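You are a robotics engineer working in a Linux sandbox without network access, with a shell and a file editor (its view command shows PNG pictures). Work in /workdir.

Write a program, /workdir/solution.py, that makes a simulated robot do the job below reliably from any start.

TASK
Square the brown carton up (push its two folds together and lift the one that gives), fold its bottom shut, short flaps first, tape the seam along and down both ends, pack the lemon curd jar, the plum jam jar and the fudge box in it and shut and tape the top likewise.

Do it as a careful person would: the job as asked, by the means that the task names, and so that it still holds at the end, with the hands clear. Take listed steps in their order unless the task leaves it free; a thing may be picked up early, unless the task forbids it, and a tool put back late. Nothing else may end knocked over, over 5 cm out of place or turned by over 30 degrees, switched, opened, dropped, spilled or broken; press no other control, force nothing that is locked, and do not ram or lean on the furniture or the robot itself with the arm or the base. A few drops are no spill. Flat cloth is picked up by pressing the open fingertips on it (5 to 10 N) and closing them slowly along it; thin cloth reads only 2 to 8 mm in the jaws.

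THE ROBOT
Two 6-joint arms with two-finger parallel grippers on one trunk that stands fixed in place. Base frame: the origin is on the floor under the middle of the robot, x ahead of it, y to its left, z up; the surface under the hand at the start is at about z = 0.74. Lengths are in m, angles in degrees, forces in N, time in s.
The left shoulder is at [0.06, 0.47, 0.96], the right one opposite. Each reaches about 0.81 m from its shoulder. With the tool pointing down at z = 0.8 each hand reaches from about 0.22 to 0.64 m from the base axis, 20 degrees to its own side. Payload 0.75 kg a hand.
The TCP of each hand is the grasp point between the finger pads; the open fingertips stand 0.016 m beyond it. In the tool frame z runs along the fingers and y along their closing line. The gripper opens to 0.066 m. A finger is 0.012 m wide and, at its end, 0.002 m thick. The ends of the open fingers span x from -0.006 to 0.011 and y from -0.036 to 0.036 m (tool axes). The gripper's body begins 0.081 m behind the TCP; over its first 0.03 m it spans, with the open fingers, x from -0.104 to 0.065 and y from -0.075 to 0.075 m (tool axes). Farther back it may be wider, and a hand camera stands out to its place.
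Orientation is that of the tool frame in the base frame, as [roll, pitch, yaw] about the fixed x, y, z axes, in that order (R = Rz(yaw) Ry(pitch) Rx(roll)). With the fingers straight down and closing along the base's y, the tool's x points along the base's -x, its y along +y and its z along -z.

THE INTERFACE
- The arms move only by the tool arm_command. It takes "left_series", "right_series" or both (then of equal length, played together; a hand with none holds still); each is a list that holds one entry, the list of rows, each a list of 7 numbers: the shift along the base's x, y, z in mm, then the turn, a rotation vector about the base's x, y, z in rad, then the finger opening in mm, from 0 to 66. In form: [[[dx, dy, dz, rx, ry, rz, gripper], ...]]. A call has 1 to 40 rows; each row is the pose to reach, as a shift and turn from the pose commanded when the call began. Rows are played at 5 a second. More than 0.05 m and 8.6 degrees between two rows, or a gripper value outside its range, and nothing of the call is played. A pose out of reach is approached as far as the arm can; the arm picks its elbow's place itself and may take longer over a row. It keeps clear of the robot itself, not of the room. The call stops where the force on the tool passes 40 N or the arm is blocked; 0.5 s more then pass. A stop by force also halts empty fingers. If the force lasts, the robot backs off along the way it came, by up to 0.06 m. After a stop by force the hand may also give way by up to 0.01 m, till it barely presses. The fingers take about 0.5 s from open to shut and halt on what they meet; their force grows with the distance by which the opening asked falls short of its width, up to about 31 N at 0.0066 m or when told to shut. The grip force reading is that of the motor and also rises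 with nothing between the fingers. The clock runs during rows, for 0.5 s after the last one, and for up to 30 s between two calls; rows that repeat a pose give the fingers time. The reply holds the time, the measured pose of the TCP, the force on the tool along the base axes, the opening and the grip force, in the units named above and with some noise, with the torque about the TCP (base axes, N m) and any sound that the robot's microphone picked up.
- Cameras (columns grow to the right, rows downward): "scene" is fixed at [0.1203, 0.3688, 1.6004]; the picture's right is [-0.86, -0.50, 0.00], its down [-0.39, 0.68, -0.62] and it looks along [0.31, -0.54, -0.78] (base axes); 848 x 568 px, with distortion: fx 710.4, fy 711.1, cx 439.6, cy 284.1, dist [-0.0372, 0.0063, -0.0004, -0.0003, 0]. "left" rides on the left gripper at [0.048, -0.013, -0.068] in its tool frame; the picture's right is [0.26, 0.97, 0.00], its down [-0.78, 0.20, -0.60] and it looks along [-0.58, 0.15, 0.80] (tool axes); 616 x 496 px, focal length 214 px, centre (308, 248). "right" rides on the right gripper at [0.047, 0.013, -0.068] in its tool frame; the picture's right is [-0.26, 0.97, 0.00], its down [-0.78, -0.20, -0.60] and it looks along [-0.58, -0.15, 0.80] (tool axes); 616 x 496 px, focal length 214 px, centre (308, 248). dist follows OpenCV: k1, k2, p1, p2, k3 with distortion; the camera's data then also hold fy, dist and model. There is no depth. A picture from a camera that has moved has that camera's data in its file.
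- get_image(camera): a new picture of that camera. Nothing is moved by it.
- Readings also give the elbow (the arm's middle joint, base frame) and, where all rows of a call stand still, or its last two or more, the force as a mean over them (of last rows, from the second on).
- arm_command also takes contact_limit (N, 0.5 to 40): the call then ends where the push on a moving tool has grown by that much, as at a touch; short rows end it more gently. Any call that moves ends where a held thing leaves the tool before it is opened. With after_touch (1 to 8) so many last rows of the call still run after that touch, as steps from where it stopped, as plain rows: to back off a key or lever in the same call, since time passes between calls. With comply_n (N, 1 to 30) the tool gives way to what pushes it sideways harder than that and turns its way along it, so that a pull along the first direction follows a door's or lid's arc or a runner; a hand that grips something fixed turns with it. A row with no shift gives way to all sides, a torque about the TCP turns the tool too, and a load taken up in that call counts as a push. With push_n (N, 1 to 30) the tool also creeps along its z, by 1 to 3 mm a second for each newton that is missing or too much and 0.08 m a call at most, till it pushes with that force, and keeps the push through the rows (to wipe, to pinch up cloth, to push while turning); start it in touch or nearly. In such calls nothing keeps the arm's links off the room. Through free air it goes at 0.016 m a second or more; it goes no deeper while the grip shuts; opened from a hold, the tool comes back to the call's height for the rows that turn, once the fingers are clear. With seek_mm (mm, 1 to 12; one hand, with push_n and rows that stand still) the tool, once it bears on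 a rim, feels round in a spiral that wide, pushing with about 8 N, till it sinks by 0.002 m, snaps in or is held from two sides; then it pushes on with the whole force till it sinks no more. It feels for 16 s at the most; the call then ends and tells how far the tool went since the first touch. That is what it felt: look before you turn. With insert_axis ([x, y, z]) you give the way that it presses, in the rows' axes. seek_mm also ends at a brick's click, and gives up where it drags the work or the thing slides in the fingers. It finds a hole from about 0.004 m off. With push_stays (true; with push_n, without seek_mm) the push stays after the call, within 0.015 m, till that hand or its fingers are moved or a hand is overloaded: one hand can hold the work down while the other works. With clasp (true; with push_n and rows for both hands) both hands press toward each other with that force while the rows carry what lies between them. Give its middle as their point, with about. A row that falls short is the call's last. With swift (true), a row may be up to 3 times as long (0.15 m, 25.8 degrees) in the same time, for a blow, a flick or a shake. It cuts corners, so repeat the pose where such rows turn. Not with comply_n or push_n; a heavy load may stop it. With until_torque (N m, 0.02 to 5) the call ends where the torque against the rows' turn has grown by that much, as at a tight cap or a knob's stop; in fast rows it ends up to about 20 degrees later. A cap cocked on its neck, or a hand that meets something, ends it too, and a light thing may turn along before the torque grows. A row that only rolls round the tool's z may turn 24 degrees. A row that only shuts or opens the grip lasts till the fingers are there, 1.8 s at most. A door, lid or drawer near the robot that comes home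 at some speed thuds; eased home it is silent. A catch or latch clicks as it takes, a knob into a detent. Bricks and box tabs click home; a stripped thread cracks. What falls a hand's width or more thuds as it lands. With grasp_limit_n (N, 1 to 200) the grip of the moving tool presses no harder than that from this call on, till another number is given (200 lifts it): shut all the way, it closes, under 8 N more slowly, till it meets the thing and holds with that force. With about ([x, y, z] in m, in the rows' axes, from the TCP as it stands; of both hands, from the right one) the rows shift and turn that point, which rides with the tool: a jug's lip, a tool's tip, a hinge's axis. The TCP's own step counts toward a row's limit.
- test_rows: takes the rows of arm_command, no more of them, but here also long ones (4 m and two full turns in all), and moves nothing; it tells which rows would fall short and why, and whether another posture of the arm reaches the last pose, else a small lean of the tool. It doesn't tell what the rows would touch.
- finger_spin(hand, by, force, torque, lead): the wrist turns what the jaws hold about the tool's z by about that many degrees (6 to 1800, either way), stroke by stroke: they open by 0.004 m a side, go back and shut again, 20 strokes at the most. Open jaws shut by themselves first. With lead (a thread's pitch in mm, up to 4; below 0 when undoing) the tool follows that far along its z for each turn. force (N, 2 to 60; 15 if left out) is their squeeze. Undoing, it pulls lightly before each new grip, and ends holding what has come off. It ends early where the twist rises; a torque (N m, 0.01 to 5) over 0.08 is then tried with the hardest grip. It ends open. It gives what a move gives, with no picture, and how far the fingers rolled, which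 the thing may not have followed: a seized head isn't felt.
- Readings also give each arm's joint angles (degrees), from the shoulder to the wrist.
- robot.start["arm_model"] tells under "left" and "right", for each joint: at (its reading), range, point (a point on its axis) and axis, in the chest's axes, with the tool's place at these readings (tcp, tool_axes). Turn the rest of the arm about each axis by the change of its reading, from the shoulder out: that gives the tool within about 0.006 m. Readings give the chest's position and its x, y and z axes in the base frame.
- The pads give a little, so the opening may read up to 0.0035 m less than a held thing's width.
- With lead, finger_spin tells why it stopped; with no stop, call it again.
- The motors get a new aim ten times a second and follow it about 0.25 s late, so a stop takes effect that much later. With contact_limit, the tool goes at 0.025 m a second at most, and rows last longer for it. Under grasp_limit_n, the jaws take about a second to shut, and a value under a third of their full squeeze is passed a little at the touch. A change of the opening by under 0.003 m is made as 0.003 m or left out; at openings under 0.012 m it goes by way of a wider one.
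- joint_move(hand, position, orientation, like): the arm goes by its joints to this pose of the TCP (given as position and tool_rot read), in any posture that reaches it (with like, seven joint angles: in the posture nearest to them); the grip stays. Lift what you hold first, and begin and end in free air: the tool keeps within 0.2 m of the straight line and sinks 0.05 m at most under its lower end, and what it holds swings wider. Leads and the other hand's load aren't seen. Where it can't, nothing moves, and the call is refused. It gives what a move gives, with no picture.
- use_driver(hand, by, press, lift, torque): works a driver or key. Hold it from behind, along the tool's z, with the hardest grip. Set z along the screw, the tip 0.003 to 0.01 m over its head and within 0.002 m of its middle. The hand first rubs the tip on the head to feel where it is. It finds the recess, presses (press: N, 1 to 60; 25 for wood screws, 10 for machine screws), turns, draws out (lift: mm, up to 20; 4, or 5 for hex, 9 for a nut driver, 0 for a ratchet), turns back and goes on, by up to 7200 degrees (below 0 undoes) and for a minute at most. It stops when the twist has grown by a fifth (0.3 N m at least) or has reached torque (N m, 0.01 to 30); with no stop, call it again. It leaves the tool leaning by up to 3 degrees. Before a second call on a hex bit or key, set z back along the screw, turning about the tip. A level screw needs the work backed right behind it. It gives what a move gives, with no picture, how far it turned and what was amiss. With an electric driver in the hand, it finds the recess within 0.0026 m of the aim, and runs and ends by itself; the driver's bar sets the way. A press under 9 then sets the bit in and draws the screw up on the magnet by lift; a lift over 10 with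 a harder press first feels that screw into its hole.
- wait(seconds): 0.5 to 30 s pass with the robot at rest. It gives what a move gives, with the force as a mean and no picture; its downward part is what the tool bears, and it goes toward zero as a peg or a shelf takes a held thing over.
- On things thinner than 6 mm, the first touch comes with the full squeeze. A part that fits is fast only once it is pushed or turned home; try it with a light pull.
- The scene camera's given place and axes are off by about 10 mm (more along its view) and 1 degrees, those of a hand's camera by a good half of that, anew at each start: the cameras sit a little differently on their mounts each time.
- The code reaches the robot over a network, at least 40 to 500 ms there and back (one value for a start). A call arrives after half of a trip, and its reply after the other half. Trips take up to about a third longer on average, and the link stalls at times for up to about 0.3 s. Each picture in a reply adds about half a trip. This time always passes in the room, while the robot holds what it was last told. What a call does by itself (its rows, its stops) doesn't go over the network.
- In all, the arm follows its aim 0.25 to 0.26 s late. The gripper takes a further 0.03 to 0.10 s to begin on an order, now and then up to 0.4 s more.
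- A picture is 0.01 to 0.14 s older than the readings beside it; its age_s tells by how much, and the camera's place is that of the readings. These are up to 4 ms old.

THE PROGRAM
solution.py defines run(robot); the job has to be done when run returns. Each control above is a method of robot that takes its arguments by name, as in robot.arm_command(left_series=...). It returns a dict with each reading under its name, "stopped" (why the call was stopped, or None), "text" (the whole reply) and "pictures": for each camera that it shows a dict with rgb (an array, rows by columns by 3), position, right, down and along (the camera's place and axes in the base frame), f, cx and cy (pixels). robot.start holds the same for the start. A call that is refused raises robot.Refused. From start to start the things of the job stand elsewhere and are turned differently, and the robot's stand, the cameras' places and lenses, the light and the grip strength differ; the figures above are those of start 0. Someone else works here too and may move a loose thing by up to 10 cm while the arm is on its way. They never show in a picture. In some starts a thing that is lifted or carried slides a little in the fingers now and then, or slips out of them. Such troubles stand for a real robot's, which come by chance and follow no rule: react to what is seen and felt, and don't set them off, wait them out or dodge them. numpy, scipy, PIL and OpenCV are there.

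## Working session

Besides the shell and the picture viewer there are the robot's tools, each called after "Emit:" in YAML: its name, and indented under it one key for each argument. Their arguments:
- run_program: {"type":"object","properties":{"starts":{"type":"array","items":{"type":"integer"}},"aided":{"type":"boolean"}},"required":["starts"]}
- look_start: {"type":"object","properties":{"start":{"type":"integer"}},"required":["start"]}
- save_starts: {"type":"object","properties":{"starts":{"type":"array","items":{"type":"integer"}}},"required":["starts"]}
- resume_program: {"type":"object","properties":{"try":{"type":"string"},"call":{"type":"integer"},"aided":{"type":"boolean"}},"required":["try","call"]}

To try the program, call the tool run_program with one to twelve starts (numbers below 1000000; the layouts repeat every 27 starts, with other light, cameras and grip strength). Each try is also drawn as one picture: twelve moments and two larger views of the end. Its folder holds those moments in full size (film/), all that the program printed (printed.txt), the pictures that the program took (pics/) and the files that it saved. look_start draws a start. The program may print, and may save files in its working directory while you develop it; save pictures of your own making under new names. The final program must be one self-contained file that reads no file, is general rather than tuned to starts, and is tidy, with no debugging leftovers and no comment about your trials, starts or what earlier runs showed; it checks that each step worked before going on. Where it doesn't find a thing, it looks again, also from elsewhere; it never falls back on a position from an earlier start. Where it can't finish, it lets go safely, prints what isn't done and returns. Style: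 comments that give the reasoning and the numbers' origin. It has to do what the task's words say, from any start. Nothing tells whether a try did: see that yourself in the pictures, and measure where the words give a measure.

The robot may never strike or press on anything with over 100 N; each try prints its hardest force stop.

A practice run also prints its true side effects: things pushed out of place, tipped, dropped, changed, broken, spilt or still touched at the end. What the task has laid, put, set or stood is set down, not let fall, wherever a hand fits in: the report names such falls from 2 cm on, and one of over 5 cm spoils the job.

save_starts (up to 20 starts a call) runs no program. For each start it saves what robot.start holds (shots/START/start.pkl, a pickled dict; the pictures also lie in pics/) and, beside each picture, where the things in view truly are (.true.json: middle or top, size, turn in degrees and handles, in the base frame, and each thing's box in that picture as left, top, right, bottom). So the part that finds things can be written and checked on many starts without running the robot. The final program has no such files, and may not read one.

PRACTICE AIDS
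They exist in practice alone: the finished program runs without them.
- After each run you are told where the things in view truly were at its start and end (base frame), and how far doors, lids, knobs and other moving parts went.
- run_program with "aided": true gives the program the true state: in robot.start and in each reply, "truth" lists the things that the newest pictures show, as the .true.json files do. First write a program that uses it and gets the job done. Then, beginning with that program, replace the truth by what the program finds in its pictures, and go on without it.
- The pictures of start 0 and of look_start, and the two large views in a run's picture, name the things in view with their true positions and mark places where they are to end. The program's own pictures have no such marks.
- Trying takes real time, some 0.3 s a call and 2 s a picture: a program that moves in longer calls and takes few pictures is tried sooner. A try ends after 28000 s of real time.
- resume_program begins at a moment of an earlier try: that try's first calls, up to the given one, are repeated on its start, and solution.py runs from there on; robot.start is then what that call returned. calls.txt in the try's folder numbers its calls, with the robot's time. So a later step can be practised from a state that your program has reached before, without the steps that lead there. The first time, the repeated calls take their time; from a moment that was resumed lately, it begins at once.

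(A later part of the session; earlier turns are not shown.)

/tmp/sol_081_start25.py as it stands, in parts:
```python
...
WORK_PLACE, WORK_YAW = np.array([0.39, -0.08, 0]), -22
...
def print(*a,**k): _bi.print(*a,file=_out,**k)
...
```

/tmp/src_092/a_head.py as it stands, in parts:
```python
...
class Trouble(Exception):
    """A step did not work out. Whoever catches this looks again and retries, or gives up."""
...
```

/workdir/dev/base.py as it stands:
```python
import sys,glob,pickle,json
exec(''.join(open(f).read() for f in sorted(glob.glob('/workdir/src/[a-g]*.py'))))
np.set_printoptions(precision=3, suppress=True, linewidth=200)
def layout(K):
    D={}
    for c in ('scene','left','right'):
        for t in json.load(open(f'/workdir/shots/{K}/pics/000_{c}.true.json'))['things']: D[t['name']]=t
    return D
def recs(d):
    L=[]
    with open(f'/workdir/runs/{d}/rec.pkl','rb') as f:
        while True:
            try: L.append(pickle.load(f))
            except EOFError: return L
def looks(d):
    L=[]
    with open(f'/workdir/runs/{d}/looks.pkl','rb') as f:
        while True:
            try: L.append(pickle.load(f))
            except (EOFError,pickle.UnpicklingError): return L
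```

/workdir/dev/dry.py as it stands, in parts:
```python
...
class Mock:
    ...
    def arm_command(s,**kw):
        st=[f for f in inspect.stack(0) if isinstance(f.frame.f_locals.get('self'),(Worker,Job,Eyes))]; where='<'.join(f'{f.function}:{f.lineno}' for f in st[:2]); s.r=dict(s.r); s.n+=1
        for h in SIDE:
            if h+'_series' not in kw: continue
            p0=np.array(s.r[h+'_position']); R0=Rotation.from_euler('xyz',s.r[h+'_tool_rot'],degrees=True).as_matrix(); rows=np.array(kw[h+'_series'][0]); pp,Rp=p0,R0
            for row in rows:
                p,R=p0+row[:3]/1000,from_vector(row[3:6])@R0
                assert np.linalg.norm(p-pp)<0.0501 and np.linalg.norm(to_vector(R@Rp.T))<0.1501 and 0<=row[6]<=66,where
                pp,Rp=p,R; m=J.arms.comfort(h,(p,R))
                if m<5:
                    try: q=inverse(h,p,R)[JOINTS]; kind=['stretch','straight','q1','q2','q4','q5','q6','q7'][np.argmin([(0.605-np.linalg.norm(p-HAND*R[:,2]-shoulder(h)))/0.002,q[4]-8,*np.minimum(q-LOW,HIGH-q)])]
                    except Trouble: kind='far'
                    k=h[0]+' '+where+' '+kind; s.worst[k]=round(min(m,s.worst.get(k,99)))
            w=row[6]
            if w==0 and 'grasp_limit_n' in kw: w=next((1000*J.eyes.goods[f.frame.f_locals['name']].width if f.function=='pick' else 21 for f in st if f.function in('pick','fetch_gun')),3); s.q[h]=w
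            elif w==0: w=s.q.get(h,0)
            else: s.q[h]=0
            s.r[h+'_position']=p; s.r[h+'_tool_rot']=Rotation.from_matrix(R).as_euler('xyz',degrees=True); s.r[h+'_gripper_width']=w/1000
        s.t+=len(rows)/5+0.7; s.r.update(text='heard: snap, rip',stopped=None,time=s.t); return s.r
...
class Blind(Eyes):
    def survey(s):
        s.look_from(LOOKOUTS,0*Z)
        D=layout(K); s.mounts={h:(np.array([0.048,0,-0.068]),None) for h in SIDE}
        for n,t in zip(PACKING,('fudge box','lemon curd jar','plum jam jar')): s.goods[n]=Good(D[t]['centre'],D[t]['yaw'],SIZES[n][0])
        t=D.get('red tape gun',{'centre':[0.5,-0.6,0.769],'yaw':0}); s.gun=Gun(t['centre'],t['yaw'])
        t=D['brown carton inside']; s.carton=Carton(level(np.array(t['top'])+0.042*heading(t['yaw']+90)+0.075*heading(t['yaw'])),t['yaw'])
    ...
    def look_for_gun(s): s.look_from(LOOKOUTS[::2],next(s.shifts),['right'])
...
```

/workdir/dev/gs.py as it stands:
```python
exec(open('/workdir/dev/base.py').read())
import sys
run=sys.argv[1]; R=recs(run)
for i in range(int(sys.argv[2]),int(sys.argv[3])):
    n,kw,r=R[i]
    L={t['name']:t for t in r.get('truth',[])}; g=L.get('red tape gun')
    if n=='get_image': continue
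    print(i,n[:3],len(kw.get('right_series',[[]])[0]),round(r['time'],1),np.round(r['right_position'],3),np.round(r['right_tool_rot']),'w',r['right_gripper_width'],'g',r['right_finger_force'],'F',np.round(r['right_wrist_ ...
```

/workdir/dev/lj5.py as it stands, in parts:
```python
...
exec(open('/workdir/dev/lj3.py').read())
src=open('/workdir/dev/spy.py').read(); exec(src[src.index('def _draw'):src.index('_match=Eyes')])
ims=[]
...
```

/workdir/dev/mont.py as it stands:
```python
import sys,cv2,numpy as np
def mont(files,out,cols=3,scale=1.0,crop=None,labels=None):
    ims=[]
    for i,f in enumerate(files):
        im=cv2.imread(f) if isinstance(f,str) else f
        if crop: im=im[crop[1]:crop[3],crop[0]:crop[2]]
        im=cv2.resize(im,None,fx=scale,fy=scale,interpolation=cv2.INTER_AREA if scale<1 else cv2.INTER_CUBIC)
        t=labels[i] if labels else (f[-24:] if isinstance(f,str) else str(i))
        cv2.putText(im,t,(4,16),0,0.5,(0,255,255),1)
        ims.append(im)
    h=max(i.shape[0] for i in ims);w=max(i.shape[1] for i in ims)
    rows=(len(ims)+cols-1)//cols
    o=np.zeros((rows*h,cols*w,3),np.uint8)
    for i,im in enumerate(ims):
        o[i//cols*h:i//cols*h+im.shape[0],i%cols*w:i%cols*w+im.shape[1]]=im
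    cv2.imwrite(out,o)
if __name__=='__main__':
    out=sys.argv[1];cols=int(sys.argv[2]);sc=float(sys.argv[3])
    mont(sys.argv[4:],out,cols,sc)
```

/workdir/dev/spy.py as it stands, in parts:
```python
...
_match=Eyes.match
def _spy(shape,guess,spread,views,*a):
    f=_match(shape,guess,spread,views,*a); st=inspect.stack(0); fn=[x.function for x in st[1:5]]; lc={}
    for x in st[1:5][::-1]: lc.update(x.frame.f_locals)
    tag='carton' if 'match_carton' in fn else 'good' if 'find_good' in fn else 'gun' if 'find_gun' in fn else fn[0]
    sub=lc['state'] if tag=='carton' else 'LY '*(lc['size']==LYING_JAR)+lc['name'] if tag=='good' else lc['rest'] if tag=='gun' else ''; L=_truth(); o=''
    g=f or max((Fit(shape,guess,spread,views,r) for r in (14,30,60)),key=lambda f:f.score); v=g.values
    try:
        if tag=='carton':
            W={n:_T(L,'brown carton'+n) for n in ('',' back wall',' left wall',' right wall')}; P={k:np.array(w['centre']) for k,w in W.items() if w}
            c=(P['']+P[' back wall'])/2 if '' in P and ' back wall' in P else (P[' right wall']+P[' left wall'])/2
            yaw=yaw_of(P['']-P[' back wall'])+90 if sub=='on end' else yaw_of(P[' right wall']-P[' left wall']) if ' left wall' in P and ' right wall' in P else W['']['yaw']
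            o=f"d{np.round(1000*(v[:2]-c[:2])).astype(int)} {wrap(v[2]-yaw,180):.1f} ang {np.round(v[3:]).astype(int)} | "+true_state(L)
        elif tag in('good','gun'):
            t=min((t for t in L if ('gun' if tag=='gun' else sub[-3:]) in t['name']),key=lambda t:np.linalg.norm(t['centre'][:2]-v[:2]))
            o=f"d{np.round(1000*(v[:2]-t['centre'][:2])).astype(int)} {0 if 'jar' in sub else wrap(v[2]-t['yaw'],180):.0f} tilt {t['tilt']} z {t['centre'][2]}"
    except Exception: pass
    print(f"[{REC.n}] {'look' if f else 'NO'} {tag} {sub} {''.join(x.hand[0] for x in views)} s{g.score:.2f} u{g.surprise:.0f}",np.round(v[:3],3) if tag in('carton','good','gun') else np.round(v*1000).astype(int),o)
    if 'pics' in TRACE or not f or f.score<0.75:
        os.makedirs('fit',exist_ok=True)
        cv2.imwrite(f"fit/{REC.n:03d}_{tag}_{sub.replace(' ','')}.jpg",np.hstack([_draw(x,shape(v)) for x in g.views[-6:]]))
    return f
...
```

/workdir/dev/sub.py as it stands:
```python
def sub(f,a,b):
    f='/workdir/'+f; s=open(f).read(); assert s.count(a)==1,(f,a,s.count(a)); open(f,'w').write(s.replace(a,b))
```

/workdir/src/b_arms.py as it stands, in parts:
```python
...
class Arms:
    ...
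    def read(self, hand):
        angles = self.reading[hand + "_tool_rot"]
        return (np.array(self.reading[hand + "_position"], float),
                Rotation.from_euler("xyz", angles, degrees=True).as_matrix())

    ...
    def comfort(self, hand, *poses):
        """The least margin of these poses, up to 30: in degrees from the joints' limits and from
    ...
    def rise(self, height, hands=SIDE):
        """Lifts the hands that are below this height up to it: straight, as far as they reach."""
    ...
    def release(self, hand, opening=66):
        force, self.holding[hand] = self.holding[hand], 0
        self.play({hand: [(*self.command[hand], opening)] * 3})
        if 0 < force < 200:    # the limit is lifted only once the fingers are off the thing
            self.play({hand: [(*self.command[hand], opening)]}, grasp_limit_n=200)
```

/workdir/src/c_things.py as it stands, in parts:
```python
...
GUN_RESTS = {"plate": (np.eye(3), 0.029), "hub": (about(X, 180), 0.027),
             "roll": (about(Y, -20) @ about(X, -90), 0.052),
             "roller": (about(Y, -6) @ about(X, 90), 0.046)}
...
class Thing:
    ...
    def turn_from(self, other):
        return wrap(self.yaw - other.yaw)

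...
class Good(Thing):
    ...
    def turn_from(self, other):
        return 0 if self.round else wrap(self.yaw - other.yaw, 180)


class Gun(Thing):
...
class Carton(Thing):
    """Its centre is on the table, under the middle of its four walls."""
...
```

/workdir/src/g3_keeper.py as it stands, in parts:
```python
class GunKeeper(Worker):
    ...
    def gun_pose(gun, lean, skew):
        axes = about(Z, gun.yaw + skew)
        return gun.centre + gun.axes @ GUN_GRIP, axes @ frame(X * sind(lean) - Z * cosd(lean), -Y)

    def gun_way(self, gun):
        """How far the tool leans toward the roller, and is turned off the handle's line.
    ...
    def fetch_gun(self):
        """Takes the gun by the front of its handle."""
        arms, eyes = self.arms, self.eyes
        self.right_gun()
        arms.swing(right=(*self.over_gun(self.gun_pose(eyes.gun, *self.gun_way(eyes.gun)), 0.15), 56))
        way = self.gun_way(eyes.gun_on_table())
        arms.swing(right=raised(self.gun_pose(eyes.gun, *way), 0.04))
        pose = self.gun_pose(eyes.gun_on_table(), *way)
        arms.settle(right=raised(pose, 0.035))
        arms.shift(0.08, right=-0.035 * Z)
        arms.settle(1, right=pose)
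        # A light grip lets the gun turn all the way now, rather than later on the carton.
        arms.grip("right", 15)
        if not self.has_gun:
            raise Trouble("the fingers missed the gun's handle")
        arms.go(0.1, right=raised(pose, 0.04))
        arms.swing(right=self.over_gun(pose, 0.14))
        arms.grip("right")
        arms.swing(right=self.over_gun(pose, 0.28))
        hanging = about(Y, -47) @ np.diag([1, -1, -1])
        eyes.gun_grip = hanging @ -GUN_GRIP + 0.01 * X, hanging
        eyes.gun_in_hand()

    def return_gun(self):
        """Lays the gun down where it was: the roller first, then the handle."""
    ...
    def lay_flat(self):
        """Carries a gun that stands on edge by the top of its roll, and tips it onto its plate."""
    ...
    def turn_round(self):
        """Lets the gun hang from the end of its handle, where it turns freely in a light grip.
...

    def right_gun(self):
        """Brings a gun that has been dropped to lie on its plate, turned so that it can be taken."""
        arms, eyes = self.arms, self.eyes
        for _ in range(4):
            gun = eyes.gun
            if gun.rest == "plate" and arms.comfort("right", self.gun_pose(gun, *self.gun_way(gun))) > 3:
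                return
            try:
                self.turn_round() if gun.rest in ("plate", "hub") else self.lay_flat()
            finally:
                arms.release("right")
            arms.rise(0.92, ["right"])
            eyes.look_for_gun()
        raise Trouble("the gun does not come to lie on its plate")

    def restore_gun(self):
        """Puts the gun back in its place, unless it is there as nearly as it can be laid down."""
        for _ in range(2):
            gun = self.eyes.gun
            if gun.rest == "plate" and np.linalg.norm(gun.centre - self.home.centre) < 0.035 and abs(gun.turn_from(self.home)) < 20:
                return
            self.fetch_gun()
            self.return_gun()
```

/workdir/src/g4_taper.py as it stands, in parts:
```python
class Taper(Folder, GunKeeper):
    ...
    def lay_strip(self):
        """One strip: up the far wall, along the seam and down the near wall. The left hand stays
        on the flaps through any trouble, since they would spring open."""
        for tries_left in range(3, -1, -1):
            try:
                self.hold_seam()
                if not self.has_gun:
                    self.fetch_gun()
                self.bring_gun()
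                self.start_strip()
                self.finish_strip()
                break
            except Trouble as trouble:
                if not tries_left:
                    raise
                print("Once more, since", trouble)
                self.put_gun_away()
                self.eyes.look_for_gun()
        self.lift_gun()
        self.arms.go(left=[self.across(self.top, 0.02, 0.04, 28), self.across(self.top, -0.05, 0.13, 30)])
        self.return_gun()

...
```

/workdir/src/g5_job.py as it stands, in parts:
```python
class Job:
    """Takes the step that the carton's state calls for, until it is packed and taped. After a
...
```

```bash
cd /workdir; python3 - <<'EOF'
exec(open('dev/sub.py').read())
sub('dev/spy.py','def _spy(shape,guess,spread,views,*a):\n    f=_match(shape,guess,spread,views,*a)','def _spy(shape,guess,spread,views,*a,**kw):\n    f=_match(shape,guess,spread,views,*a,**kw)')
EOF
cat > dev/gfeas.py <<'EOF'
src=open('/workdir/dev/dry.py').read().split('ALL=collections')[0]; exec(src)
K=7
import io,contextlib
for rest in GUN_RESTS:
    print(rest)
    for place in ((0.35,-0.5),(0.45,-0.65),(0.5,-0.4),(0.6,-0.25),(0.62,-0.55)):
        o=''
        for yaw in range(-180,180,30):
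            rob=Mock(K); J=Job(rob); J.eyes.survey(); T=J.taper; J.eyes.carton=Carton(WORK_PLACE,WORK_YAW); T.home=Gun((0.5,-0.55),10)
            J.eyes.gun=g=Gun(place,yaw,rest); rob.worst={}
            try:
                if rest=='plate' and J.arms.comfort('right',T.gun_pose(g,*T.gun_way(g)))>3: T.fetch_gun(); T.return_gun(); tag='f'
                else: (T.turn_round if rest in('plate','hub') else T.lay_flat)(); tag=''
                w=min(rob.worst.items(),key=lambda i:i[1]) if rob.worst else None
                o+=f"{yaw}:{tag}{'ok' if not w else w[0].split()[1][:6]+w[0].split()[-1]+str(w[1])} "
            except Trouble as e: o+=f'{yaw}:X '
        print(' ',place,o)
EOF
sed -i "s/if f.function in('pick','fetch_gun')/if f.function in('pick','fetch_gun','take_fallen')/" dev/dry.py; time python3 dev/gfeas.py
```

```text
plate
  (0.35, -0.5) -180:fok -150:fok -120:fok -90:fok -60:fok -30:fok 0:fok 30:fok 60:fok 90:fok 120:fok 150:fok 
  (0.45, -0.65) -180:fok -150:fok -120:fok -90:fok -60:fok -30:fok 0:fok 30:fok 60:fok 90:fok 120:fok 150:fok 
  (0.5, -0.4) -180:fok -150:fok -120:fok -90:fok -60:fok -30:fok 0:fok 30:fok 60:fok 90:fok 120:fok 150:fok 
  (0.6, -0.25) -180:take_fq23 -150:turn_rq72 -120:ok -90:ok -60:X -30:fok 0:fok 30:fok 60:fok 90:ffetch_stretch4 120:X 150:turn_rq2-1 
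  (0.62, -0.55) -180:ok -150:ok -120:X -90:ffetch_stretch1 -60:fok -30:fok 0:fok 30:fok 60:fok 90:take_fq23 120:turn_rstretch4 150:ok 
hub
  (0.35, -0.5) -180:ok -150:ok -120:ok -90:ok -60:ok -30:ok 0:ok 30:ok 60:ok 90:ok 120:ok 150:ok 
  (0.45, -0.65) -180:ok -150:ok -120:ok -90:ok -60:ok -30:ok 0:ok 30:ok 60:ok 90:ok 120:ok 150:ok 
  (0.5, -0.4) -180:ok -150:ok -120:ok -90:ok -60:ok -30:ok 0:ok 30:ok 60:ok 90:ok 120:ok 150:ok 
  (0.6, -0.25) -180:ok -150:take_fq24 -120:take_fq21 -90:X -60:take_fq22 -30:turn_rstretch4 0:ok 30:ok 60:ok 90:ok 120:ok 150:ok 
  (0.62, -0.55) -180:ok -150:ok -120:take_fq23 -90:ok -60:ok -30:ok 0:ok 30:ok 60:ok 90:ok 120:ok 150:ok 
roll
  (0.35, -0.5) -180:ok -150:ok -120:ok -90:ok -60:ok -30:ok 0:ok 30:ok 60:ok 90:ok 120:ok 150:ok 
  (0.45, -0.65) -180:ok -150:ok -120:ok -90:ok -60:ok -30:ok 0:ok 30:ok 60:ok 90:ok 120:ok 150:ok 
  (0.5, -0.4) -180:ok -150:ok -120:ok -90:ok -60:ok -30:ok 0:ok 30:ok 60:ok 90:ok 120:ok 150:ok 
  (0.6, -0.25) -180:ok -150:ok -120:ok -90:ok -60:ok -30:ok 0:ok 30:ok 60:ok 90:ok 120:ok 150:ok 
  (0.62, -0.55) -180:ok -150:ok -120:ok -90:ok -60:ok -30:ok 0:ok 30:ok 60:ok 90:ok 120:ok 150:ok 
roller
  (0.35, -0.5) -180:ok -150:ok -120:ok -90:ok -60:ok -30:ok 0:ok 30:ok 60:ok 90:ok 120:ok 150:ok 
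  (0.45, -0.65) -180:ok -150:ok -120:ok -90:ok -60:ok -30:ok 0:ok 30:ok 60:ok 90:ok 120:ok 150:ok 
  (0.5, -0.4) -180:ok -150:ok -120:ok -90:ok -60:ok -30:ok 0:ok 30:ok 60:ok 90:ok 120:ok 150:ok 
  (0.6, -0.25) -180:ok -150:ok -120:ok -90:ok -60:ok -30:ok 0:ok 30:ok 60:ok 90:ok 120:ok 150:ok 
  (0.62, -0.55) -180:ok -150:ok -120:ok -90:ok -60:ok -30:ok 0:ok 30:ok 60:ok 90:ok 120:ok 150:ok 
real	0m44.584s
user	0m44.343s
sys	0m0.222s
```

```bash
cd /workdir; python3 - <<'EOF'
exec(open('dev/sub.py').read())
s=open('src/g3_keeper.py').read()
s=s[:s.index('    def right_gun(self):')]+'''    def restore_gun(self):
        """Brings a gun that has been dropped or moved back to its place. Laid down, it comes to
        rest up to 0.025 m and 12 degrees off; that much is let be."""
        arms, eyes = self.arms, self.eyes
        for _ in range(4):
            gun = eyes.gun
            if gun.rest == "plate":
                if np.linalg.norm(gun.centre - self.home.centre) < 0.035 and abs(gun.turn_from(self.home)) < 20:
                    return
                if arms.comfort("right", self.gun_pose(gun, *self.gun_way(gun))) > 6:
                    self.fetch_gun()
                    self.return_gun()
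                    return
            try:
                if gun.rest in ("plate", "hub"):
                    self.turn_round()
                else:
                    self.lay_flat()
            finally:
                arms.release("right")
            arms.rise(0.92, ["right"])
            eyes.look_for_gun()
        raise Trouble("the gun does not come to lie on its plate")
'''
s=s.replace("        self.right_gun()\n","")
open('src/g3_keeper.py','w').write(s)
sub('src/g4_taper.py','''                if not self.has_gun:
                    self.fetch_gun()
''','''                self.restore_gun()
                self.fetch_gun()
''')
EOF
bash dev/b.sh "turn_round lay_flat pics"
```

```text
(no output)
```

Emit:
run_program:
  starts: [23,7,11]
  aided: true

```text
start 23: the program ran to its end; ended at 86 s after 39 calls; force stops 0; side effects: none; picture: runs/096_start23/film.png
truly, at the start (base frame, m): brown carton middle [0.398, -0.055, 0.742], turned -103.0 degrees; lemon curd jar middle [0.295, 0.125, 0.772], turned 153.0 degrees; brown carton inside top [0.357, -0.046, 0.818], turned -103.0 degrees; plum jam jar middle [0.435, 0.204, 0.772], turned -59.0 degrees; fudge box middle [0.546, 0.124, 0.757], turned -6.0 degrees; brown carton left bottom flap middle [0.325, -0.007, 0.748], turned to 0.0 degrees (shut 90.0, open 0.0); brown carton left wall middle [0.405, -0.026, 0.748], turned to 2.0 degrees (shut 90.0, open 0.0); brown carton front bottom flap middle [0.314, -0.035, 0.742], turned to 0.0 degrees (shut 90.0, open 0.0); brown carton back bottom flap middle [0.279, -0.181, 0.751], turned to 0.0 degrees (shut 90.0, open 0.0); brown carton right bottom flap middle [0.276, -0.211, 0.744], turned to -0.0 degrees (shut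 90.0, open 0.0); brown carton left top flap middle [0.485, -0.045, 0.748], turned to 0.0 degrees (shut 90.0, open 0.0); brown carton back wall middle [0.363, -0.201, 0.751], turned to 178.0 degrees (shut 90.0, open 0.0); brown carton right wall middle [0.356, -0.231, 0.744], turned to 2.0 degrees (shut 90.0, open 0.0); brown carton front top flap middle [0.482, -0.075, 0.742], turned to 0.0 degrees (shut 90.0, open 0.0); brown carton back top flap middle [0.447, -0.221, 0.751], turned to 0.0 degrees (shut 90.0, open 0.0); brown carton right top flap middle [0.436, -0.25, 0.744], turned to -0.0 degrees (shut 90.0, open 0.0)
truly, at the end (base frame, m): lemon curd jar middle [0.295, 0.125, 0.772], turned 153.0 degrees; brown carton inside top [0.357, -0.046, 0.818], turned -103.0 degrees; plum jam jar middle [0.435, 0.204, 0.772], turned -59.0 degrees; fudge box middle [0.546, 0.124, 0.757], turned -6.0 degrees; red tape gun middle [0.671, -0.531, 0.769], turned 125.0 degrees
truly, parts that move: brown carton left bottom flap turns from 90 (shut) to 0 (open) degrees: 0 at the start, 0 to 0 on the way, 0 at the end; brown carton left wall turns from 90 (shut) to 0 (open) degrees: 2 at the start, 2 to 2 on the way, 2 at the end; brown carton front bottom flap turns from 90 (shut) to 0 (open) degrees: 0 at the start, 0 to 0 on the way, 0 at the end; brown carton back bottom flap turns from 90 (shut) to 0 (open) degrees: 0 at the start, 0 to 0 on the way, 0 at the end; brown carton right bottom flap turns from 90 (shut) to 0 (open) degrees: -0 at the start, -0 to -0 on the way, -0 at the end; brown carton left top flap turns from 90 (shut) to 0 (open) degrees: 0 at the start, 0 to 0 on the way, 0 at the end; brown carton back wall turns from 90 (shut) to 0 (open) degrees: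 178 at the start, 178 to 178 on the way, 178 at the end; brown carton right wall turns from 90 (shut) to 0 (open) degrees: 2 at the start, 2 to 2 on the way, 2 at the end

start 7: the program ran to its end; ended at 448 s after 249 calls; force stops 0; side effects: none; picture: runs/096_start7/film.png
truly, at the start (base frame, m): brown carton middle [0.416, -0.055, 0.742], turned -90.0 degrees; lemon curd jar middle [0.281, 0.205, 0.772], turned 79.0 degrees; brown carton inside top [0.374, -0.055, 0.818], turned -90.0 degrees; plum jam jar middle [0.365, 0.097, 0.772], turned 18.0 degrees; fudge box middle [0.46, 0.26, 0.757], turned -24.0 degrees; brown carton left bottom flap middle [0.334, -0.025, 0.748], turned to 0.0 degrees (shut 90.0, open 0.0); brown carton front bottom flap middle [0.33, -0.055, 0.742], turned to 0.0 degrees (shut 90.0, open 0.0); brown carton back bottom flap middle [0.33, -0.205, 0.751], turned to 0.0 degrees (shut 90.0, open 0.0); brown carton left wall middle [0.416, -0.025, 0.748], turned to 2.0 degrees (shut 90.0, open 0.0); brown carton back wall middle [0.416, -0.205, 0.751], turned to 178.0 degrees (shut 90.0, open 0.0); brown carton left top flap middle [0.498, -0.025, 0.748], turned to 0.0 degrees (shut 90.0, open 0.0); brown carton front top flap middle [0.502, -0.055, 0.742], turned to 0.0 degrees (shut 90.0, open 0.0); brown carton back top flap middle [0.502, -0.205, 0.751], turned to 0.0 degrees (shut 90.0, open 0.0)
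truly, at the end (base frame, m): lemon curd jar middle [0.281, 0.205, 0.772], turned 79.0 degrees; brown carton inside top [0.374, -0.055, 0.818], turned -90.0 degrees; plum jam jar middle [0.365, 0.097, 0.772], turned 18.0 degrees; fudge box middle [0.46, 0.26, 0.757], turned -24.0 degrees
truly, parts that move: brown carton left bottom flap turns from 90 (shut) to 0 (open) degrees: 0 at the start, 0 to 0 on the way, 0 at the end; brown carton front bottom flap turns from 90 (shut) to 0 (open) degrees: 0 at the start, 0 to 0 on the way, 0 at the end; brown carton back bottom flap turns from 90 (shut) to 0 (open) degrees: 0 at the start, 0 to 0 on the way, 0 at the end; brown carton left wall turns from 90 (shut) to 0 (open) degrees: 2 at the start, 2 to 2 on the way, 2 at the end; brown carton back wall turns from 90 (shut) to 0 (open) degrees: 178 at the start, 178 to 178 on the way, 178 at the end; brown carton left top flap turns from 90 (shut) to 0 (open) degrees: 0 at the start, 0 to 0 on the way, 0 at the end; brown carton front top flap turns from 90 (shut) to 0 (open) degrees: 0 at the start, 0 to 0 on the way, 0 at the end; brown carton back top flap turns from 90 (shut) to 0 (open) degrees: 0 at the start, 0 to 0 on the way, 0 at the end

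start 11: the program ran to its end; ended at 329 s after 202 calls; force stops 0; side effects: none; picture: runs/096_start11/film.png
truly, at the start (base frame, m): brown carton middle [0.494, -0.057, 0.742], turned -88.0 degrees; lemon curd jar middle [0.336, 0.157, 0.772], turned 67.0 degrees; brown carton inside top [0.452, -0.058, 0.818], turned -88.0 degrees; plum jam jar middle [0.69, 0.217, 0.772], turned 40.0 degrees; fudge box middle [0.558, 0.223, 0.757], turned 90.0 degrees; brown carton left bottom flap middle [0.411, -0.029, 0.748], turned to 0.0 degrees (shut 90.0, open 0.0); brown carton front bottom flap middle [0.408, -0.06, 0.742], turned to 0.0 degrees (shut 90.0, open 0.0); brown carton back bottom flap middle [0.413, -0.209, 0.751], turned to 0.0 degrees (shut 90.0, open 0.0); brown carton left wall middle [0.493, -0.027, 0.748], turned to 2.0 degrees (shut 90.0, open 0.0); brown carton right bottom flap middle [0.418, -0.239, 0.744], turned to -0.0 degrees (shut 90.0, open 0.0); brown carton back wall middle [0.499, -0.207, 0.751], turned to 178.0 degrees (shut 90.0, open 0.0); brown carton left top flap middle [0.576, -0.024, 0.748], turned to 0.0 degrees (shut 90.0, open 0.0); brown carton right wall middle [0.5, -0.237, 0.744], turned to 2.0 degrees (shut 90.0, open 0.0); brown carton front top flap middle [0.581, -0.054, 0.742], turned to 0.0 degrees (shut 90.0, open 0.0); brown carton back top flap middle [0.586, -0.204, 0.751], turned to 0.0 degrees (shut 90.0, open 0.0)
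truly, at the end (base frame, m): brown carton middle [0.494, -0.055, 0.742], turned -88.0 degrees; lemon curd jar middle [0.336, 0.157, 0.772], turned 67.0 degrees; plum jam jar middle [0.69, 0.217, 0.772], turned 40.0 degrees; fudge box middle [0.558, 0.223, 0.757], turned 90.0 degrees; brown carton back top flap middle [0.585, -0.203, 0.751], turned to 0.5 degrees (shut 90.0, open 0.0); brown carton right top flap middle [0.582, -0.233, 0.744], turned to -0.1 degrees (shut 90.0, open 0.0); brown carton back wall middle [0.499, -0.205, 0.751], turned to 178.0 degrees (shut 90.0, open 0.0); brown carton right wall middle [0.5, -0.236, 0.744], turned to 2.0 degrees (shut 90.0, open 0.0); red tape gun middle [0.695, -0.329, 0.767], turned -82.0 degrees; brown carton front top flap middle [0.58, -0.053, 0.742], turned to 0.1 degrees (shut 90.0, open 0.0); brown carton right bottom flap middle [0.417, -0.238, 0.744], turned to 0.0 degrees (shut 90.0, open 0.0); brown carton back bottom flap middle [0.412, -0.208, 0.751], turned to 0.2 degrees (shut 90.0, open 0.0); carton leaflet middle [0.812, -0.106, 0.873], turned -85.0 degrees; brown carton left top flap middle [0.575, -0.023, 0.748], turned to 0.2 degrees (shut 90.0, open 0.0); brown carton left wall middle [0.493, -0.025, 0.748], turned to 2.0 degrees (shut 90.0, open 0.0); brown carton front bottom flap middle [0.408, -0.058, 0.742], turned to 0.0 degrees (shut 90.0, open 0.0)
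truly, parts that move: brown carton left bottom flap turns from 90 (shut) to 0 (open) degrees: 0 at the start, 0 to 0.2 on the way, 0.2 at the end; brown carton front bottom flap turns from 90 (shut) to 0 (open) degrees: 0 at the start, 0 to 0 on the way, 0 at the end; brown carton back bottom flap turns from 90 (shut) to 0 (open) degrees: 0 at the start, 0 to 0.2 on the way, 0.2 at the end; brown carton left wall turns from 90 (shut) to 0 (open) degrees: 2 at the start, 2 to 2 on the way, 2 at the end; brown carton right bottom flap turns from 90 (shut) to 0 (open) degrees: -0 at the start, -0 to -0 on the way, 0 at the end; brown carton back wall turns from 90 (shut) to 0 (open) degrees: 178 at the start, 178 to 178 on the way, 178 at the end; brown carton left top flap turns from 90 (shut) to 0 (open) degrees: 0 at the start, 0 to 0.2 on the way, 0.2 at the end; brown carton right wall turns from 90 (shut) to 0 (open) degrees: 2 at the start, 2 to 2 on the way, 2 at the end
```

```bash
cd /workdir; for s in 23 7 11; do echo == $s; grep -a "HOME\|DROPPED\|RESTORED\|Trouble\|TROUBLE\|look gun" runs/096_start$s/out.txt | cut -c1-140 | awk '!/look gun plate r s/' ; done
```

```text
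== 23
[6] look gun plate lrlrlr s0.92 u7 [  0.457  -0.463 -11.535] d[4 2] 0 tilt 0 z 0.769
HOME (np.float64(0.4572875463825623), np.float64(-0.4628091845107999), np.float64(-11.535027660494409))
[20] look gun_in_hand  r s0.86 u1 [ -6   0  -3 -15 -87  -4] 
[27] look gun plate rr s0.96 u2 [  0.664  -0.527 123.742] 
DROPPED f 0.96 plate [  0.664  -0.527 123.742] None
Trouble: the right hand cannot reach [ 0.76 -0.62  0.82] ([0.671, -0.531, 0.769], 125.0, 0)
[36] look gun plate rr s0.96 u0 [  0.664  -0.527 123.337] 
Trouble: again the right hand cannot reach [ 0.76 -0.62  0.82] ([0.671, -0.531, 0.769], 125.0, 0)
== 7
[6] look gun plate lrlrlr s0.93 u4 [ 0.437 -0.46   8.304] d[-3 -4] -2 tilt 0 z 0.769
HOME (np.float64(0.43703706628220923), np.float64(-0.45953843954939094), np.float64(8.303717655940257))
[21] look gun_in_hand  r s0.86 u1 [ -6   0  -1  -5 -95  -8] 
[29] look gun plate rr s0.94 u10 [  0.398  -0.477 -13.832] 
DROPPED f 0.05 plate [  0.398  -0.477 -13.832] None
[42] look gun_in_hand  r s0.85 u1 [ -6   0  -2  -2 -80  -8] 
RESTORED [ 0.432 -0.464  7.279] ([0.437, -0.459, 0.769], 8.0, 0) 98.1
[69] look gun_in_hand  r s0.85 u1 [ -7   0  -2  -5 -98  -8] 
[76] look gun roll rr s0.82 u10 [ 0.272 -0.565 46.58 ] d[-8 -1] -2 tilt 90 z 0.785
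[76] look gun roller rr s0.65 u4 [ 0.277 -0.561 46.764] d[-3  3] -2 tilt 90 z 0.785
DROPPED f 0.32 roll [ 0.272 -0.565 46.58 ] ([0.28, -0.564, 0.785], 49.0, 90)
[78] look gun roll r s0.78 u0 [ 0.273 -0.564 48.164] d[-7  0] -1 tilt 90 z 0.785
[97] look gun roll rr s0.94 u0 [ 0.472 -0.422 -8.347] 
[97] look gun roller rr s0.76 u12 [ 0.474 -0.419 -6.002] 
[99] look gun roll r s0.78 u0 [ 0.477 -0.418 -7.915] d[-1 -5] 0 tilt 90 z 0.789
[118] look gun roll rr s0.90 u1 [ 0.475 -0.419 -5.082] 
[118] look gun roller rr s0.64 u4 [ 0.476 -0.418 -7.13 ] 
[120] look gun roll r s0.77 u0 [ 0.48  -0.414 -5.12 ] d[-1 -6] -0 tilt 90 z 0.789
[139] look gun roll rr s0.96 u2 [  0.473  -0.436 -10.874] 
[139] look gun roller rr s0.77 u10 [ 0.476 -0.432 -7.369] 
[141] look gun roll r s0.78 u0 [  0.478  -0.438 -10.023] d[-2 -5] -0 tilt 90 z 0.789
[160] look gun roll rr s0.94 u1 [ 0.476 -0.419 -6.018] 
[160] look gun roller rr s0.78 u12 [ 0.479 -0.413 -3.206] 
Trouble: the gun does not come to lie on its plate None
[165] look gun roll rr s0.90 u1 [ 0.477 -0.42  -5.56 ] 
[165] look gun roller rr s0.66 u4 [ 0.478 -0.42  -7.56 ] 
[167] look gun roll r s0.77 u0 [ 0.48  -0.415 -5.686] d[-2 -5] -1 tilt 90 z 0.789
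[186] look gun roll rr s0.96 u1 [ 0.476 -0.416 -7.013] 
[186] look gun roller rr s0.78 u11 [ 0.477 -0.412 -3.645] 
[188] look gun roll r s0.78 u0 [ 0.48  -0.415 -6.278] d[-1 -5] -0 tilt 90 z 0.789
[207] look gun roll rr s0.94 u1 [ 0.476 -0.433 -9.826] 
[207] look gun roller rr s0.78 u10 [ 0.478 -0.43  -7.896] 
[209] look gun roll r s0.78 u0 [ 0.48  -0.432 -9.786] d[-2 -5] -1 tilt 90 z 0.789
[228] look gun roll rr s0.91 u1 [ 0.476 -0.424 -7.234] 
[228] look gun roller rr s0.65 u3 [ 0.478 -0.421 -9.026] 
[230] look gun roll r s0.77 u0 [ 0.48  -0.417 -7.198] d[-2 -5] -0 tilt 90 z 0.789
[249] look gun roll rr s0.96 u1 [  0.474  -0.43  -12.194] 
[249] look gun roller rr s0.78 u10 [ 0.476 -0.427 -9.633] 
Trouble: again the gun does not come to lie on its plate None
== 11
[6] look gun plate lrlrlr s0.95 u16 [  0.541  -0.489 -13.333] d[-8 -2] -0 tilt 0 z 0.769
HOME (np.float64(0.5408898985213382), np.float64(-0.48864704030925), np.float64(-13.333281164621525))
[21] look gun_in_hand  r s0.73 u0 [  0   0   0  -4 -52  -5] 
[29] look gun plate rr s0.92 u9 [  0.514  -0.52  -38.058] 
DROPPED f 0.28 plate [  0.514  -0.52  -38.058] None
[42] look gun_in_hand  r s0.83 u1 [ -7   0  -1   1 -87   2] 
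RESTORED [  0.536  -0.489 -13.603] ([0.539, -0.486, 0.769], -14.0, 0) 80.7
[67] look gun_in_hand  r s0.75 u0 [ -4   0  -1  -2 -62  -3] 
[74] look gun plate rr s0.90 u12 [   0.45    -0.337 -105.122] 
DROPPED f 0.40 plate [   0.45    -0.337 -105.122] None
[88] look gun_in_hand  r s0.79 u1 [ -7   0  -6  -3 -58  -2] 
RESTORED [  0.537  -0.495 -19.164] ([0.541, -0.491, 0.769], -19.0, 0) 147.1
[113] look gun_in_hand  r s0.86 u1 [  -8    0   -1    1 -100   -1] 
[120] look gun hub rr s0.77 u28 [   0.594   -0.531 -194.323] 
DROPPED f 0.74 hub [  0.594  -0.531 165.677] None
[122] look gun hub r s0.84 u2 [  0.594  -0.533 167.76 ] d[-18   1] 1 tilt 176 z 0.767
[145] look gun plate rr s0.92 u1 [  0.458  -0.492 335.627] 
[159] look gun_in_hand  r s0.85 u1 [  -9    0   -2    3 -102   -1] 
RESTORED [  0.534  -0.49  -14.009] ([0.537, -0.487, 0.769], -14.0, 0) 260.0
[183] look gun_in_hand  r s0.78 u0 [ -6   0  -3  -3 -68  -2] 
[190] look gun hub rr s0.90 u1 [  0.68   -0.345 -78.203] 
[190] look gun roll rr s0.69 u8 [  0.666  -0.349 -99.144] 
DROPPED f 0.37 hub [  0.68   -0.345 -78.203] None
[192] look gun hub r s0.87 u1 [  0.689  -0.345 -79.524] d[ -6 -16] 2 tilt 176 z 0.767
Trouble: the right hand cannot reach [ 0.68 -0.22  0.82] ([0.695, -0.329, 0.767], -82.0, 176)
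[199] look gun hub rr s0.93 u1 [  0.685  -0.344 -78.508] 
[199] look gun roller rr s0.64 u8 [   0.604   -0.389 -205.004] 
[201] look gun hub r s0.87 u1 [  0.69   -0.344 -79.83 ] d[ -5 -15] 2 tilt 176 z 0.767
Trouble: again the right hand cannot reach [ 0.68 -0.22  0.82] ([0.695, -0.329, 0.767], -82.0, 176)
```

```bash
cd /workdir; python3 dev/gs.py 096_start7 83 96 | cut -c1-150; python3 dev/gs.py 096_start11 126 142 | cut -c1-150; ls runs/096_start7/fit | head -30 | tr '\n' ' '; python3 dev/mont.py v/m.png 2 0.8 runs/096_start7/fit/076_gun_roll.jpg runs/096_start7/fit/076_gun_roller.jpg runs/096_start7/fit/097_gun_roll.jpg runs/096_start7/fit/097_gun_roller.jpg
```

```text
83 arm 6 151.4 [ 0.3   -0.536  0.93 ] [ 177.    2. -138.] w 0.0538 g 33.1 F [ 0. -1. -9.] ([0.272, -0.562, 0.884], 48.0, 88) []
84 arm 7 153.4 [ 0.508 -0.376  0.929] [176.  -1. 177.] w 0.0538 g 33.2 F [-9. -1. -5.] ([0.472, -0.377, 0.883], 3.0, 90) []
85 arm 5 155.0 [ 0.512 -0.379  0.854] [176.   0. 176.] w 0.0538 g 33.0 F [ 1. -1. -1.] ([0.476, -0.379, 0.808], 3.0, 90) []
86 arm 2 156.1 [ 0.514 -0.378  0.84 ] [176.   0. 176.] w 0.0538 g 32.8 F [3. 0. 2.] ([0.476, -0.378, 0.796], 3.0, 89) []
87 arm 1 156.9 [ 0.513 -0.379  0.834] [176.   0. 176.] w 0.0538 g 32.9 F [2. 1. 1.] ([0.474, -0.379, 0.791], 3.0, 89) []
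88 arm 1 157.7 [ 0.514 -0.379  0.832] [176.   1. 176.] w 0.0538 g 33.2 F [-2. -0.  9.] ([0.475, -0.378, 0.79], 2.0, 89) []
89 arm 1 158.7 [ 0.514 -0.379  0.833] [176.   1. 176.] w 0.0538 g 33.4 F [3. 0. 1.] ([0.475, -0.378, 0.79], 2.0, 89) []
90 arm 3 160.1 [ 0.512 -0.379  0.832] [177.   0. 176.] w 0.0657 g 0.0 F [ 0. -0. -0.] ([0.475, -0.378, 0.789], 3.0, 90) []
91 arm 12 163.1 [ 0.516 -0.449  0.842] [176.  -0. 176.] w 0.066 g 0.5 F [ 8.  2. -2.] ([0.477, -0.429, 0.793], -14.0, 77) []
92 arm 3 164.3 [ 0.515 -0.449  0.842] [176.  -0. 176.] w 0.066 g 0.4 F [ 7.  1. -2.] ([0.477, -0.429, 0.793], -14.0, 77) []
93 arm 3 165.6 [ 0.512 -0.453  0.912] [176.  -1. 176.] w 0.0657 g 0.0 F [-0. -0. -5.] ([0.478, -0.413, 0.789], -8.0, 90) []
94 arm 8 167.8 [ 0.284 -0.35   1.119] [ 176.    0. -169.] w 0.0657 g 0.0 F [4. 1. 4.] ([0.478, -0.413, 0.789], -8.0, 90) []
126 arm 4 192.1 [ 0.721 -0.582  0.776] [176.  30. 165.] w 0.0658 g 0.2 F [-7.  1.  3.] ([0.612, -0.534, 0.767], 167.0, 176) []
127 arm 1 192.8 [ 0.722 -0.582  0.774] [176.  30. 165.] w 0.0658 g 0.1 F [ 3. -0.  2.] ([0.612, -0.534, 0.767], 167.0, 176) []
128 arm 3 196.4 [ 0.721 -0.583  0.773] [176.  30. 165.] w 0.022 g 12.9 F [-2.  0.  3.] ([0.612, -0.534, 0.767], 167.0, 176) []
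129 arm 13 199.6 [ 0.657 -0.57   1.076] [176.  27. 167.] w 0.0218 g 16.3 F [ 4. -1. -8.] ([0.656, -0.548, 0.942], 159.0, 94) []
130 arm 2 200.8 [ 0.648 -0.573  1.081] [176.  27. 158.] w 0.0218 g 15.8 F [ 8. -1. -3.] ([0.652, -0.552, 0.948], 150.0, 94) []
131 arm 37 208.8 [ 0.369 -0.46   0.826] [177.  10. 154.] w 0.0229 g 14.3 F [ 1. -1.  2.] ([0.478, -0.495, 0.801], -27.0, 13) []
132 arm 4 210.2 [ 0.361 -0.456  0.797] [177.   8. 154.] w 0.0224 g 13.9 F [ 2. -2.  2.] ([0.47, -0.49, 0.786], -27.0, 6) []
133 arm 2 211.2 [ 0.36  -0.455  0.781] [177.   8. 154.] w 0.0224 g 13.7 F [ 1. -0.  2.] ([0.47, -0.488, 0.776], -26.0, 3) []
134 arm 1 211.9 [ 0.36  -0.456  0.775] [177.   8. 154.] w 0.0224 g 13.0 F [ 1. -0.  2.] ([0.469, -0.488, 0.773], -26.0, 2) []
135 arm 1 212.7 [ 0.36  -0.456  0.769] [177.   8. 154.] w 0.0222 g 13.2 F [-1. -0.  6.] ([0.469, -0.488, 0.769], -26.0, 0) []
136 arm 1 213.5 [ 0.36  -0.456  0.763] [177.   8. 154.] w 0.0224 g 13.8 F [-1.  1.  8.] ([0.468, -0.487, 0.771], -26.0, 4) []
137 arm 1 214.3 [ 0.361 -0.456  0.759] [177.   8. 154.] w 0.0224 g 13.4 F [-5. -0. 16.] ([0.468, -0.486, 0.773], -26.0, 6) []
138 arm 1 215.1 [ 0.359 -0.456  0.761] [177.   8. 154.] w 0.022 g 12.5 F [ 3. -0. -3.] ([0.468, -0.484, 0.772], -24.0, 5) []
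139 arm 3 216.7 [ 0.358 -0.456  0.761] [178.   7. 155.] w 0.066 g 0.1 F [ 2. -0. -5.] ([0.466, -0.483, 0.769], -24.0, 0) []
140 arm 1 217.4 [ 0.358 -0.456  0.761] [178.   7. 155.] w 0.066 g 0.1 F [ 1. -0. -6.] ([0.466, -0.483, 0.769], -24.0, 0) []
141 arm 6 219.2 [ 0.355 -0.452  0.92 ] [177.   6. 156.] w 0.066 g 0.1 F [ 0. -0. -6.] ([0.466, -0.483, 0.769], -24.0, 0) []
006_carton_flat.jpg 006_good_firstjar.jpg 006_good_fudgebox.jpg 006_good_secondjar.jpg 006_gun_plate.jpg 009_gun_plate.jpg 011_gun_plate.jpg 021_gun_in_hand_.jpg 029_gun_plate.jpg 031_gun_plate.jpg 033_gun_plate.jpg 042_gun_in_hand_.jpg 055_gun_plate.jpg 057_gun_plate.jpg 059_gun_plate.jpg 069_gun_in_hand_.jpg 076_gun_hub.jpg 076_gun_plate.jpg 076_gun_roll.jpg 076_gun_roller.jpg 078_gun_roll.jpg 097_gun_hub.jpg 097_gun_plate.jpg 097_gun_roll.jpg 097_gun_roller.jpg 099_gun_roll.jpg 118_gun_hub.jpg 118_gun_plate.jpg 118_gun_roll.jpg 118_gun_roller.jpg 
```

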